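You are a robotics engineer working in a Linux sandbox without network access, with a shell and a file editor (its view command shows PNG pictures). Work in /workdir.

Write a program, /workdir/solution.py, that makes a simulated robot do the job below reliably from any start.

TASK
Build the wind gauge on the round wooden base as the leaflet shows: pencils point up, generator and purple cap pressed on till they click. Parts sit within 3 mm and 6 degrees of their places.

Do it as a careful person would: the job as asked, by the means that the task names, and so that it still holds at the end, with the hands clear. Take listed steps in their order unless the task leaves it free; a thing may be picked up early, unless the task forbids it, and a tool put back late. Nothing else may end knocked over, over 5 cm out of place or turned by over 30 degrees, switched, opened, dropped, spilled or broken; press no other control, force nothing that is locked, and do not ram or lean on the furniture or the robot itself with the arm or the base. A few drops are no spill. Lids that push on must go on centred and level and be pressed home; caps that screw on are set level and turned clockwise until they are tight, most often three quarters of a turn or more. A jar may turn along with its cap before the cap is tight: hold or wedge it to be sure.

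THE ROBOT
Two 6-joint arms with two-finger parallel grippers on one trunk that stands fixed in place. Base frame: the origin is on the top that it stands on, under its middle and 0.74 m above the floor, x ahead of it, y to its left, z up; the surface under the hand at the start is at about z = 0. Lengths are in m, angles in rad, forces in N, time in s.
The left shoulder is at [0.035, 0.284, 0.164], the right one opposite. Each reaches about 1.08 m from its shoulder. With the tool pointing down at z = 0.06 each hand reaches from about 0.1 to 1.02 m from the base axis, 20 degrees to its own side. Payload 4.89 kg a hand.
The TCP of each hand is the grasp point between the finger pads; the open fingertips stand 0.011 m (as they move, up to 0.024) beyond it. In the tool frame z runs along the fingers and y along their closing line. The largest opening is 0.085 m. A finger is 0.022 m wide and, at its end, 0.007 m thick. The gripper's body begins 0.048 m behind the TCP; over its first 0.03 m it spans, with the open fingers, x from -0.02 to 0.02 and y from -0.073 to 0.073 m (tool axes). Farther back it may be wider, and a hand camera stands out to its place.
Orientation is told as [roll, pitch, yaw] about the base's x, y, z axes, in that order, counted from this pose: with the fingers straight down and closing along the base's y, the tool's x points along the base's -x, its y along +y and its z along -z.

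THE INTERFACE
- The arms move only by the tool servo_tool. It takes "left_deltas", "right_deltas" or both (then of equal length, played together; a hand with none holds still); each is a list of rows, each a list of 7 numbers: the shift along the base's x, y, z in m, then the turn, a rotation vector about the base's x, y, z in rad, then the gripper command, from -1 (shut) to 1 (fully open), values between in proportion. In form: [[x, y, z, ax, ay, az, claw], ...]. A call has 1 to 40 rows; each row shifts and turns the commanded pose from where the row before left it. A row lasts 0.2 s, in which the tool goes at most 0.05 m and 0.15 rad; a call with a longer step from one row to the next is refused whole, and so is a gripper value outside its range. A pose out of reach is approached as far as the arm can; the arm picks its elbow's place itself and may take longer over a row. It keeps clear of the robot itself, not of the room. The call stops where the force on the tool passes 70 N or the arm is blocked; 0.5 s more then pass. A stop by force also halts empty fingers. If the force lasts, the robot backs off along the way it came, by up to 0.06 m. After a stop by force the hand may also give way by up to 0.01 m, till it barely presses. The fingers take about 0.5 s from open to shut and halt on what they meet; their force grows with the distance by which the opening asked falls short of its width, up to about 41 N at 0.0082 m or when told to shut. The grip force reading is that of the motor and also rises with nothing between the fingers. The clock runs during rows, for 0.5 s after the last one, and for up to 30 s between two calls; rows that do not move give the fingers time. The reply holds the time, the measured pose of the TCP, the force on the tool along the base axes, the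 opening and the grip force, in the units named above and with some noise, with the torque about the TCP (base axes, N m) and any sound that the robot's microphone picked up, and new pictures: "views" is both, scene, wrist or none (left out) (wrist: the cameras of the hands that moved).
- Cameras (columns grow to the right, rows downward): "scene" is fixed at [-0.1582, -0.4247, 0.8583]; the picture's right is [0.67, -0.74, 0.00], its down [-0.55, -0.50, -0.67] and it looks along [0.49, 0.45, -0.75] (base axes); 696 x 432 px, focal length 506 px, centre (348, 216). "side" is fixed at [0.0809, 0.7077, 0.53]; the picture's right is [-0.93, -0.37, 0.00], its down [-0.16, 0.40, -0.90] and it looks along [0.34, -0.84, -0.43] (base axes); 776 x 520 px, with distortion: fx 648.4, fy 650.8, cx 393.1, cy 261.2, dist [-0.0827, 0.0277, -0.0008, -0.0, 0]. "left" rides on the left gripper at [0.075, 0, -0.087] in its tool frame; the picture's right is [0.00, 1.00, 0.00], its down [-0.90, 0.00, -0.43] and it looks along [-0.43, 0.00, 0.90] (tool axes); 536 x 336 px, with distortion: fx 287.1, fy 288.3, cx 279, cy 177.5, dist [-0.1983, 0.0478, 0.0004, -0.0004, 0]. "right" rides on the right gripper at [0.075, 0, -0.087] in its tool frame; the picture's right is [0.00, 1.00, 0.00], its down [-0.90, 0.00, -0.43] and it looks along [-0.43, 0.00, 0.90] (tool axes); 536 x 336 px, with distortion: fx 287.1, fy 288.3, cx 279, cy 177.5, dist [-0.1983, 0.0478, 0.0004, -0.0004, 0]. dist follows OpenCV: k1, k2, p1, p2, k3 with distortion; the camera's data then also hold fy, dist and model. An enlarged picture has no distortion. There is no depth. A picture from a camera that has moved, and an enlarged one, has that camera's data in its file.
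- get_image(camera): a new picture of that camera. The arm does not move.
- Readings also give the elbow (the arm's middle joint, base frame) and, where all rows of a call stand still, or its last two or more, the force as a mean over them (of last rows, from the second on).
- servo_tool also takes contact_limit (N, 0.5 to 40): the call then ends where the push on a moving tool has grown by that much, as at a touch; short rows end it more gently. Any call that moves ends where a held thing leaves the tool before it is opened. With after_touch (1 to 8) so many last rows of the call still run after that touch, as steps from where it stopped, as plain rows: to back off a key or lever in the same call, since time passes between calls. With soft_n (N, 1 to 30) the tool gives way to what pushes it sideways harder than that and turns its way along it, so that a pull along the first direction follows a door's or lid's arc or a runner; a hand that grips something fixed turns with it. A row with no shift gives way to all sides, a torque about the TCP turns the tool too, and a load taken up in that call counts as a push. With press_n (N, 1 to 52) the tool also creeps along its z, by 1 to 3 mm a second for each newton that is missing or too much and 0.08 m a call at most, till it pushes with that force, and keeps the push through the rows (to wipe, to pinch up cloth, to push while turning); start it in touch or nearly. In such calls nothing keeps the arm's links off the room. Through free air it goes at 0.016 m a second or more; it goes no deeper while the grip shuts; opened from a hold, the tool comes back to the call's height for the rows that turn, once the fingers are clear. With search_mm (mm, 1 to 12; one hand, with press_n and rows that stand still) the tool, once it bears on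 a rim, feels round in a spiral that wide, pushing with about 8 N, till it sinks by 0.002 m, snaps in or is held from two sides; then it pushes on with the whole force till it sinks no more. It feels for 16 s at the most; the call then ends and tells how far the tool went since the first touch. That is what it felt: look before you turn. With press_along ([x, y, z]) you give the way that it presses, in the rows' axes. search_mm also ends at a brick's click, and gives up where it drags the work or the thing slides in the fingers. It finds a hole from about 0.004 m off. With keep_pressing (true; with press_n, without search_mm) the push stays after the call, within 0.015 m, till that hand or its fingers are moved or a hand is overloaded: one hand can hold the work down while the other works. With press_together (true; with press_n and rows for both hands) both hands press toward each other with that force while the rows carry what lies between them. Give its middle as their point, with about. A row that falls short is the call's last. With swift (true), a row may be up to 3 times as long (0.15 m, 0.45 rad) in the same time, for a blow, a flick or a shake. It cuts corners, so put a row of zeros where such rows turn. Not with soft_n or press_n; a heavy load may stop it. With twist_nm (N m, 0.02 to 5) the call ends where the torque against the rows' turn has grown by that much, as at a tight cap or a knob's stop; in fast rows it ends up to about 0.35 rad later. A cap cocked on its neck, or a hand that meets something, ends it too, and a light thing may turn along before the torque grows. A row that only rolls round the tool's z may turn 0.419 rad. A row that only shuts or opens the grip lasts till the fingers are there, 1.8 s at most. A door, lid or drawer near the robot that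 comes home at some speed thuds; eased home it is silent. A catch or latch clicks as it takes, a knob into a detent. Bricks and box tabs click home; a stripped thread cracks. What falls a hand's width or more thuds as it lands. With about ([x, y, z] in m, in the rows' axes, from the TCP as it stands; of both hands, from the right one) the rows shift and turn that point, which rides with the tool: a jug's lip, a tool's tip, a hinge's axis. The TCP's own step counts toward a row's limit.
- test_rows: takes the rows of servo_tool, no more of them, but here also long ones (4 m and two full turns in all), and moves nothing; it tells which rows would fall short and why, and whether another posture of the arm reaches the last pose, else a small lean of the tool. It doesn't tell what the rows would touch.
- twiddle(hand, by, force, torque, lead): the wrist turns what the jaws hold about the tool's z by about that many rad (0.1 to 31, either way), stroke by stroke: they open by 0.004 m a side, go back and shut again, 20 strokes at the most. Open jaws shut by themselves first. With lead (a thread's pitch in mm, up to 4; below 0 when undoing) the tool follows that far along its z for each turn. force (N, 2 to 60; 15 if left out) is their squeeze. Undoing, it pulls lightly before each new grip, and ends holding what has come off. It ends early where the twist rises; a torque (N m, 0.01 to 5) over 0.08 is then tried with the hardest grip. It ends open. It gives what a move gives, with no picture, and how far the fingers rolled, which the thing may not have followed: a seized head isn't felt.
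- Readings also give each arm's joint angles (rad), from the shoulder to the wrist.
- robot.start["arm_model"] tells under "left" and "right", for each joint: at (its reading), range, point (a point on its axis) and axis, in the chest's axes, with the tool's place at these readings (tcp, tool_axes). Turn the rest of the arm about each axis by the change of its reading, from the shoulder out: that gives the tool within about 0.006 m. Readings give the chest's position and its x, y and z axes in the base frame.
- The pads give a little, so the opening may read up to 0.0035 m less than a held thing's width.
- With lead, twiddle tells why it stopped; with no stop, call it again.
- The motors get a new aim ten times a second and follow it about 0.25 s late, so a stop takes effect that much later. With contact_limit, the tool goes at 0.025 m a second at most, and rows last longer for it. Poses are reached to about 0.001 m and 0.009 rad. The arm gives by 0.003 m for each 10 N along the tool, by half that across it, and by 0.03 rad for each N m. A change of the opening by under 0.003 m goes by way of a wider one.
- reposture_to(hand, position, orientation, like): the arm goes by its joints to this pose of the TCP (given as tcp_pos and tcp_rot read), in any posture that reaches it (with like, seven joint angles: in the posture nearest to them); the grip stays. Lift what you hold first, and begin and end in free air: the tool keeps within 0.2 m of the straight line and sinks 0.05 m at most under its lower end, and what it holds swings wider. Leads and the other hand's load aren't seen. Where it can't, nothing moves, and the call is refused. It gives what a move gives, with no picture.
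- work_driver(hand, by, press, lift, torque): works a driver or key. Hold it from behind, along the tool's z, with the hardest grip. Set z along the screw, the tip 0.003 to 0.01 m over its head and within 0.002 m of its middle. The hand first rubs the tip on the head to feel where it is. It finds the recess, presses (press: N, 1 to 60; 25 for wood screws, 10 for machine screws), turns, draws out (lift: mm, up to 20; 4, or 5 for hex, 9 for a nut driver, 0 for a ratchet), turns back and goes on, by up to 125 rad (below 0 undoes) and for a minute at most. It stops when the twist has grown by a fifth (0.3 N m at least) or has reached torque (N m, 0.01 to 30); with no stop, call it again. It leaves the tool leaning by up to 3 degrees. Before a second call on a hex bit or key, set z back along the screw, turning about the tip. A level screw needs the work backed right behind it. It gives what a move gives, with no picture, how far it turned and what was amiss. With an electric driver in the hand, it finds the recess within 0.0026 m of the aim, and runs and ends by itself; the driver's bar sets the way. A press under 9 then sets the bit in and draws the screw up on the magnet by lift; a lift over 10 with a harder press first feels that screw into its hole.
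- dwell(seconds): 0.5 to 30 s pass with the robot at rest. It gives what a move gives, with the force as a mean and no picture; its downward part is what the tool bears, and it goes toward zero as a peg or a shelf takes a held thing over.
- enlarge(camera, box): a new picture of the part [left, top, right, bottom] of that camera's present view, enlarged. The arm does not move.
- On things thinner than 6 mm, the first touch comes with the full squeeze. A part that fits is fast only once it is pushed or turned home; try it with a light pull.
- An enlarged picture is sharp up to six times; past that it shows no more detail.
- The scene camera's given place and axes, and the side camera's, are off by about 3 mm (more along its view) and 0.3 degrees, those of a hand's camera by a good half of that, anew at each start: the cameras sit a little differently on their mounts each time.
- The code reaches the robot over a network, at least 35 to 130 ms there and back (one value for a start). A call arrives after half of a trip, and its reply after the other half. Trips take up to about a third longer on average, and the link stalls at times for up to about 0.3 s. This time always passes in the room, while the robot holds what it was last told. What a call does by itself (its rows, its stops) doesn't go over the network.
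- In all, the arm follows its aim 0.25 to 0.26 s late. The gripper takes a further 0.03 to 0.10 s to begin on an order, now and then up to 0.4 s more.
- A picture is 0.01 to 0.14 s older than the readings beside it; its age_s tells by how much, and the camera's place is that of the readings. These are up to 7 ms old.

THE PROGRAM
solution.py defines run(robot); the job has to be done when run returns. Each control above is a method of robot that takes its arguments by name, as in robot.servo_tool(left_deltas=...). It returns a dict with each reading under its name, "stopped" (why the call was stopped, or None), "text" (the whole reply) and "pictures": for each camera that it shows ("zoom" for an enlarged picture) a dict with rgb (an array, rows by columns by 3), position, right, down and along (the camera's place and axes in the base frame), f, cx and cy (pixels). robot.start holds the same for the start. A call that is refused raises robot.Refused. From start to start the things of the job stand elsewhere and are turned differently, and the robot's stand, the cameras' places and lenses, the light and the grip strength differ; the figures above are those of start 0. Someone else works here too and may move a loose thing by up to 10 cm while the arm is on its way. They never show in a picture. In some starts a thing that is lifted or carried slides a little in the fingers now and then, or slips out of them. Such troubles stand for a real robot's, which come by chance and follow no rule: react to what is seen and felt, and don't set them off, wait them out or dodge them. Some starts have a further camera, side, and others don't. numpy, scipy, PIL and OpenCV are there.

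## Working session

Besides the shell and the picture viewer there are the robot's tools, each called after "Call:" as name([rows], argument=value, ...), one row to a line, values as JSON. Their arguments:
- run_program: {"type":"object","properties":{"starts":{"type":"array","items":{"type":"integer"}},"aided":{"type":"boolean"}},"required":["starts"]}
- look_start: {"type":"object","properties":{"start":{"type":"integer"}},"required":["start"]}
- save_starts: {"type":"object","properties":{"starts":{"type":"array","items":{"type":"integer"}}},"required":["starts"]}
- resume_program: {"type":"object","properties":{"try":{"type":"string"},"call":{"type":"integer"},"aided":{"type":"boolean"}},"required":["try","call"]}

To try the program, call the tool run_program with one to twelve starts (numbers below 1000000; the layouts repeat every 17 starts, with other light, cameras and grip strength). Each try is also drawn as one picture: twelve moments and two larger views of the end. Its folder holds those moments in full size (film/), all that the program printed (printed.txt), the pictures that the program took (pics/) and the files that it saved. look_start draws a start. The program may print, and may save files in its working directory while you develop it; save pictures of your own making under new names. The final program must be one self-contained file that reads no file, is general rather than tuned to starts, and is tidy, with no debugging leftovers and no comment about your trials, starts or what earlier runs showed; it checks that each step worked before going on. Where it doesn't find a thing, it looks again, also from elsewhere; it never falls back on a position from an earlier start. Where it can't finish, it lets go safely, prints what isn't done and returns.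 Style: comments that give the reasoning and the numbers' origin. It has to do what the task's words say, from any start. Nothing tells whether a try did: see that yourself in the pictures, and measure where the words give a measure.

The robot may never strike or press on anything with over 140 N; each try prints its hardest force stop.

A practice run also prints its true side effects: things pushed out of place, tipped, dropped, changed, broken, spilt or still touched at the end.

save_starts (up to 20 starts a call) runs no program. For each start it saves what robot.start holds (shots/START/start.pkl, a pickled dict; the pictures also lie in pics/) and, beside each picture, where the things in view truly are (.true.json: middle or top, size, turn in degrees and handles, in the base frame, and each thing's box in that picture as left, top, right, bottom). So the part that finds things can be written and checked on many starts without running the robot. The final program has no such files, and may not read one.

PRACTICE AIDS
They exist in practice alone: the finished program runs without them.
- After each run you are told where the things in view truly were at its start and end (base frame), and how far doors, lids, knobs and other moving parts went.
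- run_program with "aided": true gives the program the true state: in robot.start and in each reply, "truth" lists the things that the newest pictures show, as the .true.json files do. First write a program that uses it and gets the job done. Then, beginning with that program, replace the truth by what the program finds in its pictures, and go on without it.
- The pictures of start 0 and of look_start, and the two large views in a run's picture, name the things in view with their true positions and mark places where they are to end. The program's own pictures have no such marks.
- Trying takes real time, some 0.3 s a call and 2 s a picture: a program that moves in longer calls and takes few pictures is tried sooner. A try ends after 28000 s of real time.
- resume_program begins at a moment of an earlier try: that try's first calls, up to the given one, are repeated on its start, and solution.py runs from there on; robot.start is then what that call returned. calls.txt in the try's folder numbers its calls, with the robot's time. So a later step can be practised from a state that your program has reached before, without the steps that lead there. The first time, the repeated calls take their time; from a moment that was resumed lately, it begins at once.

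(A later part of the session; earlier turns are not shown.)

View /tmp/o.png

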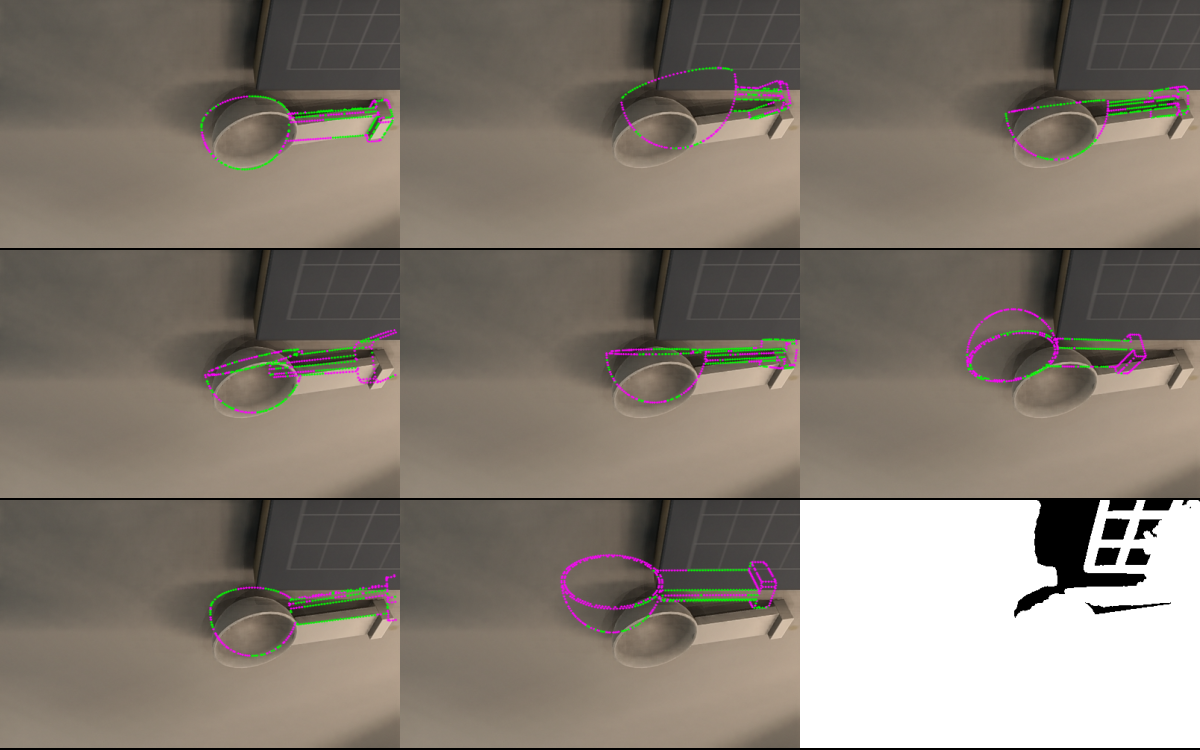

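```bash
cd /workdir && ps aux | grep -E "python|fk" | grep -v grep | head; cat /tmp/fkall.txt 2>/dev/null | tail -20; wc -l src/*.py
```

```text
agent     8722  0.0  0.1   5260  4184 ?        S    03:35   0:00 /bin/bash dev/fk 0 3 7 9 14 25 29 33
agent     8727  0.0  0.0   3660  2416 ?        S    03:35   0:00 xargs -P2 -I{} sh -c timeout ${T:-250} dev/py dev/e_fake.py {} > /tmp/fk_{}.txt 2>&1
agent     8828  0.0  0.1   5260  4212 ?        S    03:36   0:00 sh -c timeout ${T:-250} dev/py dev/e_fake.py 9 > /tmp/fk_9.txt 2>&1
agent     8858  0.0  0.1   5260  4184 ?        S    03:37   0:00 sh -c timeout ${T:-250} dev/py dev/e_fake.py 14 > /tmp/fk_14.txt 2>&1
   112 src/10_head.py
   192 src/20_shapes.py
   150 src/30_parts.py
   168 src/40_arms.py
   364 src/45_vision.py
   213 src/46_finding.py
   158 src/48_room.py
   349 src/50_rig.py
   274 src/55_grips.py
   255 src/60_eyes.py
   327 src/70_work.py
    11 src/80_run.py
  2573 total
```

```bash
cd /workdir && cat dev/t_full.py dev/harness.py dev/build.sh
```

```text
RESUME=''
STOP=15
def ck(b,p):
    s=b.setbacks; b.setbacks=None; b.eyes.recent=[]; save((b,p.start),f'ck_{p.n}.pkl'); b.setbacks=s
def guarded(f,*a):
    try: f(*a)
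    except Setback: raise
    except Exception: traceback.print_exc(file=LOG); raise
_print=print
def print(*a,**k):
    if not k: a=[str(a[0])[:60].replace('the ',''),*a[1:]] if ': ' in str(a[0])[:16] else a
    _print(*a,**k)
def run(robot):
    t0=time.time()
    if RESUME:
        p=Proxy(robot,int(RESUME.split('_')[-1][:-4])); b,p.start=load(RESUME,p); b.rig.reading={**b.rig.reading,**robot.start}; b.rig.clicks=0; b.setbacks=Setback,robot.Refused,ValueError,cv2.error; CUR['robot']=p
    else:
        p=Proxy(robot); CUR['robot']=p; b=Builder(p)
    w=b.world
    try:
        if not RESUME:
            b.persist('survey',b.survey); log('survey short',{c:w.shortage(c) for c in KIT if w.shortage(c)},[(t.colour,round(terr(t,p.seen.values()))) for t in w.loose() if terr(t,p.seen.values())>3])
        for step in b.steps[:STOP]:
            if step.part: continue
            ck(b,p); log('=====',step.title,'call',p.n,'pics',p.pics,'real',round(time.time()-t0),'in calls',round(p.t))
            if not b.persist(step.title,guarded,b.attempt,step): break
        ck(b,p)
        b.persist('back',guarded,b.stand_back)
    except Exception: print(traceback.format_exc()[-300:]); traceback.print_exc(file=LOG)
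    log('end call',p.n,'pics',p.pics,'real',round(time.time()-t0),'in calls',round(p.t))
    print('done',sum(bool(s.part) for s in b.steps))

import pickle,time,sys,io,traceback,os
LOG=open('log.txt','w',buffering=1)
def log(*a): print(*a,file=LOG)
np.set_printoptions(precision=2,suppress=True,linewidth=200)
KINDS={k.name:k for k in [BASE,SOCKETS,HOLDER,PEG,STAND,STOPS,*[v[0] for v in KIT.values()]]}
class Proxy:
    def __init__(s,robot,n0=0): s._r=robot; s.start=robot.start; s.Refused=robot.Refused; s.n=n0; s.pics=0; s.t=0; s.truth={}; s.seen={}
    def __getattr__(s,name):
        f=getattr(s._r,name)
        def call(**kw):
            t=time.time(); r=f(**kw); s.t+=time.time()-t
            s.n+=1
            if name=='enlarge': s.pics+=1; s.truth=r.get('truth'); s.seen.update({(t['name'],tuple(t['centre'])):t for t in s.truth or [] if 'centre' in t})
            elif name=='servo_tool':
                h='left' if 'left_deltas' in kw else 'right'; rows=np.array(kw[h+'_deltas'])
                o={k:v for k,v in kw.items() if 'deltas' not in k and k!='press_along'}
                log(f"   #{s.n} t{r['time']} {h[0]} {len(rows)}r d{rows[:,:3].sum(0)*1000} c{rows[-1,6]:.2f} {o} -> {np.array(r[h+'_tcp_pos'])*1000} F{r.get(h+'_mean force',r[h+'_ft_force'])} op{r[h+'_opening']*1000:.1f}",r['stopped'] or '')
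            if 'text' in r and name!='enlarge':
                extra=[l for l in r['text'].split('\n') if not l.startswith(('time','left_','right_','chest','left joints','right joints','truth'))]
                if extra: log('      TEXT',extra,[k for k in r if not k.startswith(('left','right','chest')) and k not in('time','text','pictures','stopped','truth')])
            return r
        return call
class Pk(pickle.Pickler):
    def persistent_id(s,o):
        if isinstance(o,Kind): return ('k',o.name)
        if isinstance(o,Shape): return ('s',[k.name for k in KINDS.values() if k.shape is o][0])
        if isinstance(o,Proxy): return ('r',0)
        if isinstance(o,type) and o.__name__ in globals() and globals()[o.__name__] is o and o.__module__==Kind.__module__: return ('c',o.__name__)
def save(obj,path):
    with open(path,'wb') as f: Pk(f).dump(obj)
def load(path,robot=None):
    class U(pickle.Unpickler):
        def persistent_load(s,p): return {'k':lambda:KINDS[p[1]],'s':lambda:KINDS[p[1]].shape,'r':lambda:robot,'c':lambda:globals()[p[1]]}[p[0]]()
    return U(open(path,'rb')).load()
View.__getstate__=lambda s:{k:(np.uint8(v) if k=='rgb' else v) for k,v in s.__dict__.items() if k in('rgb','hand','arms','told','camera','focal','centre')}
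View.__setstate__=lambda s,d:s.__dict__.update({**d,'rgb':np.float32(d['rgb'])})
def d6(a,b): d=difference(a,b); return np.r_[d[:3]/MM,d[3:]/DEG]
def overlay(view,shape,pose,blockers):
    pts,tg=view.edges_of(shape,pose,blockers); img=cv2.resize(np.uint8(view.rgb),None,fx=2,fy=2,interpolation=cv2.INTER_CUBIC)
    if len(pts):
        for p,q in zip(view.project(carry(pose,pts))[0],support(shape,pose,[view],blockers)[0]):
            cv2.circle(img,tuple(np.int32(((p+0.5)*2-0.5)*16)),14,(255,0,255) if q<0.4 else (0,255,0),-1,cv2.LINE_AA,4)
    return img
CUR={}
def wrap(cls,name,after=None,before=None):
    f=getattr(cls,name)
    def g(s,*a,**k):
        if before: before(s,*a,**k)
        else: log(' >',name)
        r=f(s,*a,**k)
        if after: after(r,s,*a,**k)
        return r
    setattr(cls,name,g)
def _refit(r,s,thing,views,*a,**k):
    n=CUR['robot'].n; CUR['k']=CUR.get('k',0)+1; tag=f"fit{n:03d}_{CUR['k']}_{thing.kind.name}"
    log(f"   {tag} moved{d6(CUR['p'],thing.pose)} at{thing.pose[:3,3]*1000} tilt{np.degrees(angle_between(thing.pose[:3,2],Z)):.1f} sc{np.array(r)}")
    bl=s.world.near(thing.middle,0.12,[thing])
    cv2.imwrite(tag+'.jpg',np.hstack([cv2.resize(overlay(v,thing.shape,thing.pose,bl),(804,498),interpolation=cv2.INTER_AREA) for v in views])[...,::-1])
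    save((thing.kind,CUR['p'],thing.pose,views,a,k,bl),tag+'.pkl')
wrap(Eyes,'refit',_refit,lambda s,t,*a,**k:CUR.update(p=t.pose))
for _n in ('pick','close_on','let_go','hand_over','bring','take_aim','insert','put_down','loosen'): wrap(Builder,_n)
for _n in ('inspect','scan'): wrap(Eyes,_n)
wrap(Builder,'check',lambda r,s,step,part:log('  CHECK',step.title,d6(step.seat,step.kind.aligned(part.pose,step.seat))))
def _init(s,*a): log('  SETBACK',*a); Exception.__init__(s,*a)
Setback.__init__=_init
def desc(h):
    T=h.tool; return f"{h.hand} w{h.grip.width/MM:.0f} lean{np.degrees(angle_between(T[:3,2],-Z)):.0f} az{np.degrees(heading(T[:3,0])):.0f} tip{carry(h.in_part,[0,0,tip_reach(h.grip.width)])/MM} gap{h.gap/MM:.0f} so{h.standoff} c{h.cost:.1f}+{h.grip.cost(h.depth):.1f}"
_plan=plan_grips
def plan_grips(*a,**k):
    t=time.time(); c,holds=_plan(*a,**k); log(f' plan {c:.1f} {time.time()-t:.1f}s')
    for h in holds or []: log('    ',desc(h))
    return c,holds

TK={'half pencil':PENCIL,'spacer sleeve':SLEEVE,'tower deck':DECK,'rotor hub':HUB,'wind scoop':SCOOP,'locking disc':DISC,'small generator':GENERATOR,'spindle cap':CAP}
def terr(th,truth):
    c=[np.array(t['centre']) for t in truth if TK.get(t['name']) is th.kind]
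    return min([length(carry(p,th.shape.middle)-x) for p in th.pose@th.kind.symmetries for x in c],default=1)*1000
_rec=recognise
def recognise(kind,colour,views,spot,world,likely=()):
    t=time.time(); th=_rec(kind,colour,views,spot,world,likely); ev=th.evidence; bl=world.near(spot,0.1)
    CUR['k']=CUR.get('k',0)+1; tag=f"rec{CUR['robot'].n:03d}_{CUR['k']}_{colour}"
    log(f"   {tag} at{th.middle*1000} tilt{np.degrees(angle_between(th.pose[:3,2],Z)):.0f} ev{ev:.0f} like{np.array([likeness(th,v,bl) for v in views])} err{terr(th,CUR['robot'].seen.values()):.1f} t{time.time()-t:.1f}")
    cv2.imwrite(tag+'.jpg',np.hstack([cv2.resize(overlay(v,th.shape,th.pose,bl),(536,332),interpolation=cv2.INTER_AREA) for v in views])[...,::-1])
    save((kind,colour,views,spot,world,likely),tag+'.pkl')
    return th
#!/bin/bash
# usage: build.sh [dev tail]  -> solution.py ; also lib.py (importable)
cd /workdir; cat src/*.py > dev/lib.py
if [ -n "$1" ]; then cat src/*.py "$@" > solution.py; else cat src/*.py > solution.py; fi
```

```bash
cd /workdir && pkill -f "dev/fk"; pkill -f xargs; pkill -f e_fake; sleep 1; tail -3 /tmp/fk_0.txt /tmp/fk_3.txt /tmp/fk_7.txt /tmp/fk_9.txt /tmp/fk_14.txt | cut -c1-200; dev/build.sh dev/harness.py dev/t_full.py; cat src/70_work.py src/80_run.py
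```

```text
# --------------------------------------------------------------------------------------------
# The work

HOVER = 0.014  # how far over the mouth of its seat a part is held while the hand takes aim


@dataclass(eq=False)
class Step:
    """One part's place, given in the frame of the part that carries it."""
    title: str
    colour: str
    carrier: "Step"
    place: np.ndarray
    travel: float  # from where the part begins to go in, down to its seat
    clicks: bool = False
    part: Thing = None  # once it is in place

    @property
    def kind(self):
        return KIT[self.colour][0]

    @property
    def seat(self):
        return self.carrier.part.pose @ self.place

    def miss(self, part):
        """How far a part is off its seat: sideways, in height and in angle."""
        off = inverse(self.seat) @ self.kind.aligned(part.pose, self.seat)
        return length(off[:2, 3]), off[2, 3], length(difference(np.eye(4), off)[3:])

    def is_met_by(self, part):
        """Whether a part sits in the seat, as far as its play lets it: a scoop sags by 4 degrees."""
        aside, height, angle = self.miss(part)
        return aside < 2.5 * MM and abs(height) < 1.8 * MM and angle < 7 * DEG


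def leaflet_steps(base):
    """The leaflet's steps in their order. The heights follow from the parts' sizes."""
    foot = Step("base", "wood", None, np.eye(4), 0, part=base)
    pencils = [Step(f"pencil {i + 1}", "yellow", foot, shift(*post * MM, 12 * MM), 20 * MM)
               for i, post in enumerate(POSTS)]
    sleeves = [Step(f"sleeve {i + 1}", "green", pencil, shift(z=20 * MM), 68 * MM)
               for i, pencil in enumerate(pencils)]
    deck = Step("deck", "blue", foot, shift(z=72 * MM), 28 * MM)
    generator = Step("generator", "metal", deck, shift(z=8 * MM), 12 * MM, clicks=True)
    hub = Step("hub", "orange", generator, shift(z=27.5 * MM), 35 * MM)
    scoops = [Step(f"scoop {i + 1}", "white" if i else "red", hub,
                   turn(Z, i * 90 * DEG) @ shift(8.3 * MM, 0, 10 * MM), 14 * MM) for i in range(4)]
    disc = Step("disc", "black", generator, shift(z=44.5 * MM), 18 * MM)
    cap = Step("cap", "purple", generator, shift(z=52.5 * MM), 10 * MM, clicks=True)
    return [*pencils, *sleeves, deck, generator, hub, *scoops, disc, cap]


class Builder:
    ATTEMPTS = 25  # at one piece of work

    def __init__(self, robot):
        self.world = World()
        self.rig = Rig(robot, self.world)
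        self.eyes = Eyes(self.rig)
        self.steps = []
        # A picture that shows nothing of what is sought can make the arithmetic fail.
        self.setbacks = Setback, robot.Refused, ValueError, cv2.error

    # Picking up

    def choose(self, step):
        """A loose part for the step, its close-ups, and the holds that take it to its seat.

        There are no holds if the part is in its seat already.
        """
        self.eyes.search()
        parts = sorted(self.world.loose(step.colour), key=lambda part: length(part.middle - step.seat[:3, 3]))
        for part in parts:
            views = self.eyes.inspect(part)
            if step.is_met_by(part):
                return part, views, []
            if holds := plan_grips(self.rig, part, step.seat)[1]:
                return part, views, holds
        if not parts:
            raise Setback(f"there is no {step.kind.name} to be seen")
        self.loosen(parts[-1], views)
        raise Setback(f"the {step.kind.name} had to be moved to get a grip on it")

    def loosen(self, part, views):
        """Make a part easier to get at: lay it down anew in the open, or push it out of its corner."""
        rig = self.rig
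        if hold := plan_stopover(rig, part):
            self.pick(part, hold, views)
            self.put_down(hold.hand)
        elif push := plan_push(rig, part):
            hand, start, way = push
            rig.mark_tried(hand, start)
            rig.order_fingers(hand, 0)
            rig.go(hand, shift(z=0.08) @ start, [start, moved(start, way)])
            if rig.feel_to(hand, start) and rig.feel_to(hand, moved(start, way), 0.002):
                part.pose = moved(part.pose, PUSH * unit(way))
            rig.glide(hand, moved(rig.pose(hand), -3 * MM * unit(way)))
            self.let_go(hand, 0)

    def close_on(self, part, hold):
        """Bring the open fingers round a part and shut them."""
        rig, hand = self.rig, hold.hand
        tool = part.kind.aligned(part.pose, hold.part) @ hold.in_part
        rig.order_fingers(hand, hold.opening)
        if rig.glide(hand, tool @ shift(z=-0.03), wait=2, contact_limit=5) or not rig.feel_to(hand, tool):
            rig.withdraw(hand, -tool[:3, 2])
            raise Setback(f"the fingers met something on the way to the {part.kind.name}")
        rig.trim(hand, tool, -tool[:3, 2], tool[:3, 3], 0.7 * MM)
        rig.set_fingers(hand, 0)
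        if not max(hold.grip.width - 4 * MM, 2 * MM) < rig.opening(hand) < hold.grip.width + 2 * MM:
            self.let_go(hand, hold.opening)
            raise Setback(f"the fingers did not close on the {part.kind.name} as planned")
        # The pads centre what they grip.
        held = inverse(rig.pose(hand)) @ part.kind.aligned(part.pose, hold.part)
        rig.loads[hand] = part, shift(y=-(held @ hold.grip.pinch.pose)[1, 3]) @ held

    def pick(self, part, hold, views):
        rig, hand = self.rig, hold.hand
        rig.mark_tried(hand, hold.tool)
        rig.go(hand, hold.tool @ shift(z=-hold.standoff), [hold.tool])
        rig.rest()
        last_look = rig.snap(hand, part.corners(0.006))
        if self.eyes.refit(part, [last_look, *views], 3 * MM, stiffness(2 * MM, 3 * DEG))[0] < 0.4:
            raise Setback(f"the {part.kind.name} has been moved")
        self.close_on(part, hold)
        if not rig.feel_to(hand, shift(z=0.012) @ rig.pose(hand)):
            self.let_go(hand, hold.opening)
            raise Setback(f"the {part.kind.name} is caught")
        rig.withdraw(hand, Z)

    def let_go(self, hand, opening):
        self.rig.loads[hand] = None
        self.rig.set_fingers(hand, opening)
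        self.rig.withdraw(hand, -self.rig.pose(hand)[:3, 2], 0.03)
        self.rig.order_fingers(hand, self.rig.IDLE_OPENING)

    def measure_held(self, hand, views):
        """Find how the part sits in the fingers now. Tells whether it shows there."""
        self.rig.rest()  # the fingers take a moment to shut after a slip
        self.rig.check_load(hand)
        part, tool = self.rig.loads[hand][0], self.rig.pose(hand)
        # It can slide and turn between the pads, but hardly against them.
        firmness = stiffness((6 * MM, 0.5 * MM, 6 * MM), (DEG, 8 * DEG, DEG), tool[:3, :3])
        shows = mean_of_known(self.eyes.refit(part, views, 18 * MM, firmness)) > 0.55
        if shows:
            self.rig.loads[hand] = part, inverse(tool) @ part.pose
        part.pose = tool @ self.rig.loads[hand][1]
        return shows

    def both_views(self, part, margin):
        self.rig.rest()
        return [self.rig.snap(hand, part.corners(margin)) for hand in HANDS]

    def hand_over(self, part, give, take):
        rig = self.rig
        postures = {give.hand: rig.arms[give.hand].joints(give.part @ inverse(rig.loads[give.hand][1]))[0],
                    take.hand: rig.arms[take.hand].joints(take.tool @ shift(z=-take.standoff))[0]}
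        if np.isnan(list(postures.values())).any() or not rig.travel(postures):
            raise Setback("the hands cannot meet")
        if not self.measure_held(give.hand, self.both_views(part, 0.012)):
            raise Setback(f"the {part.kind.name} does not show in the fingers")
        self.close_on(part, take)
        self.let_go(give.hand, give.opening)

    def put_down(self, hand):
        """Lay what a hand holds on a free spot of the mat."""
        rig, (part, held) = self.rig, self.rig.loads[hand]
        points = np.r_[carry(held, part.shape.points), gripper_points(rig.opening(hand) + 0.012)][::10]
        tool = landing(part, held, rig.opening(hand))[1]
        tools = np.array([shift(*spot) @ turn(Z, yaw * DEG) @ tool
                          for spot in self.world.free_spots() for yaw in range(0, 360, 30)])
        postures, obstacles = rig.arms[hand].joints(tools), rig.obstacles()
        room = np.minimum(rig.clearance(hand, postures, obstacles, at_work=True), [
            obstacles.distance(carry(each, points)).min() for each in tools])
        # Half-way between the arms, either can take it up again.
        costs = rig.strain(hand, postures) - 100 * np.minimum(room, 0.03) + 3 * np.abs(tools[:, 1, 3])
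        for tool in tools[np.argsort(costs)[:20]]:
            if rig.try_to_go(hand, shift(z=0.05 + part.radius) @ tool, [tool]):
                rig.feel_to(hand, shift(z=0.008) @ tool)
                rig.press(hand, -Z, 2, 0.03)
                self.let_go(hand, rig.opening(hand) + 0.012)
                return
        raise Setback(f"there is no place to lay the {part.kind.name} down")

    def free_hands(self):
        """Leave both hands empty and in the clear."""
        rig = self.rig
        for hand in HANDS:
            if rig.clearance(hand, rig.posture(hand), rig.obstacles())[0] < rig.LEAST / 2:
                rig.withdraw(hand, Z)
        for hand in HANDS:
            if rig.loads[hand]:
                self.put_down(hand)
            rig.order_fingers(hand, rig.IDLE_OPENING)

    # Putting in place

    def over_seat(self, step, hand, like, height):
        """The tool's pose with its part at a height over the seat."""
        return moved(step.kind.aligned(step.seat, like), height * step.seat[:3, 2]) @ inverse(self.rig.loads[hand][1])

    def way_in_and_out(self, step, hand):
        """Tool poses on the way down to the seat, and on the way back from it."""
        poses = [self.over_seat(step, hand, self.rig.loads[hand][0].pose, height)
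                 for height in np.linspace(step.travel + HOVER, 0, 3)]
        return poses + [poses[-1] @ shift(z=-0.06)]

    def bring(self, step, hold):
        """Carry the part to just over where it begins to go in."""
        rig, hand = self.rig, hold.hand
        poses = [self.over_seat(step, hand, hold.part, step.travel + more) for more in np.arange(1, 8) * HOVER]
        gaps = rig.clearance(hand, rig.arms[hand].joints(poses), rig.obstacles())
        rig.go(hand, poses[np.argmax(np.minimum(gaps, 3 * rig.LEAST))], [poses[0]])
        if not rig.feel_to(hand, poses[0], 0.005):
            raise Setback(f"the {step.kind.name} met something over its place")

    def remeasure(self, step, views):
        """Measure a part of the tower anew; what it carries goes along with it."""
        before = step.part.pose
        turns = (0.5 * DEG, 0.5 * DEG, 5 * DEG if step.part.kind is HUB else 0.5 * DEG)  # the hub can spin
        self.eyes.refit(step.part, views, 2 * MM, stiffness((0.5 * MM, 0.5 * MM, 0.1 * MM), turns))
        for each in self.steps:
            if each.carrier is step and each.part:
                each.part.pose = step.part.pose @ inverse(before) @ each.part.pose

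    def take_aim(self, step, hand):
        """Measure the held part and what carries it, both in the same pictures. Tells whether the part shows."""
        rig, (part, _) = self.rig, self.rig.loads[hand]
        carrier, mouth = step.carrier.part, carry(step.seat, (0, 0, step.travel))
        zone = (mouth + part.middle) / 2, length(mouth - part.middle) / 2 + max(part.radius, 0.02)
        rig.rest()
        views = [rig.snap(hand, np.r_[part.corners(0.008), points_round(mouth, 0.015)])]
        busy = rig.arms[hand].joints([rig.pose(hand), *self.way_in_and_out(step, hand)])
        with suppress(Setback):  # one view is less sure, but the part is lowered gently
            views.append(self.eyes.close_up([part, carrier], views, 0.008, zone, [other(hand)], busy[~np.isnan(busy[:, 0])]))
        if not self.measure_held(hand, views):
            return False
        self.remeasure(step.carrier, views)
        return True

    def insert(self, step, hand):
        """Lower the part into its seat, or else take it up again. Tells whether it is seated."""
        rig, (part, _) = self.rig, self.rig.loads[hand]
        down, clicks = -step.seat[:3, 2], rig.clicks

        def over(height):
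            return self.over_seat(step, hand, part.pose, height)

        rig.make_room(hand, self.way_in_and_out(step, hand))
        rig.feel_to(hand, over(step.travel + 4 * MM))
        rig.trim(hand, over(0), down, carry(step.seat, (0, 0, step.travel)), 0.25 * MM)
        if step.travel > 0.025:
            rig.feel_to(hand, over(3 * MM), 0.003)
        # The force rises by steps, each only after a look has shown that the part is in line.
        for force in (4, 10, 18, 28, 40) if step.clicks else (4, 8, 14):
            rig.press(hand, down, force, step.miss(part)[1] + 3 * MM)
            if rig.clicks == clicks or not step.clicks:
                self.measure_held(hand, self.both_views(part, 0.01))
            if rig.clicks > clicks and step.clicks:
                rig.press(hand, down, max(force, 15), 2 * MM)  # right home
                return True
            aside, height, angle = step.miss(part)
            if aside > 2 * MM or angle > 7 * DEG or not -2.5 * MM < height < step.travel * (1.2 if force < 14 else 0.5):
                break
            if not step.clicks and (step.is_met_by(part) or force == 14):
                return True
        rig.glide(hand, moved(rig.pose(hand), down * (height - step.travel - 1.5 * HOVER)), 0.004)
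        return False

    def check(self, step, part):
        """Measure a part that the hand has left in its seat."""
        views = self.both_views(part, 0.012)
        self.remeasure(step.carrier, views)
        shows = mean_of_known(self.eyes.refit(part, views, 5 * MM, stiffness(3 * MM, 3 * DEG))) > 0.55
        if step.clicks and not (shows and step.is_met_by(part)):
            part.pose = step.seat  # it was heard to click, and a pull would take the tower apart
        elif not (shows and step.is_met_by(part)):
            raise Setback(f"the {part.kind.name} does not show in its place")

    def attempt(self, step):
        self.free_hands()
        part, views, holds = self.choose(step)
        if holds:
            self.pick(part, holds[0], views)
            for hold in holds[1:]:
                self.rig.mark_tried(hold.hand, hold.tool)
            if len(holds) > 2:
                self.hand_over(part, *holds[1:3])
            hand = holds[-1].hand
            self.bring(step, holds[-1])
            if not any(self.take_aim(step, hand) and self.insert(step, hand) for _ in range(3)):
                raise Setback(f"the {part.kind.name} does not go in")
            self.let_go(hand, holds[-1].opening)
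            self.check(step, part)
        part.pose, part.loose, step.part = part.kind.aligned(part.pose, step.seat), False, part

    # The whole job

    def survey(self):
        self.steps = leaflet_steps(self.eyes.find_base())
        self.eyes.find_leaflet()
        self.eyes.scan(self.world.work_area())
        self.eyes.search()
        self.world.unseen = []

    def persist(self, title, work, *arguments):
        """Try a piece of work until it is done. Tells whether it is."""
        self.rig.tried = {hand: [] for hand in HANDS}
        for _ in range(self.ATTEMPTS):
            try:
                work(*arguments)
                return True
            except self.setbacks as setback:
                print(f"{title}: {setback}")
        return False

    def stand_back(self):
        """Leave the hands empty and well above the bench."""
        rig = self.rig
        self.free_hands()
        for hand in HANDS:
            if not any(rig.travel({hand: posture, other(hand): rig.posture(other(hand))})
                       for posture in rig.retreats(hand, rig.posture(hand))[:5]):
                rig.withdraw(hand, Z)


def run(robot):
    builder = Builder(robot)
    if not builder.persist("survey", builder.survey):
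        print("Nothing is done: the wooden base was not found.")
        return
    for step in builder.steps:
        if not builder.persist(step.title, builder.attempt, step):
            break
    builder.persist("standing back", builder.stand_back)
    left = [step.title for step in builder.steps if not step.part]
    print(f"Not done: {', '.join(left)}." if left else "The wind gauge is built.")tail: option used in invalid context -- 3
```

```bash
cd /workdir && for s in 0 3 7 9 14; do echo "== $s"; tail -n 3 /tmp/fk_$s.txt | cut -c1-200; done; ps aux | grep e_fake | grep -v grep | wc -l; cp -r src /tmp/src_bak5
```

```text
== 0
no leaflet
== 0
  calls 432 sim 984 cpu 65
== 3
== 3
  (no second view)
  calls 422 sim 937 cpu 59
== 7
== 7
  calls 415 sim 912 cpu 48
== 9
== 9
== 14
== 14
  calls 407 sim 883 cpu 48
0
```

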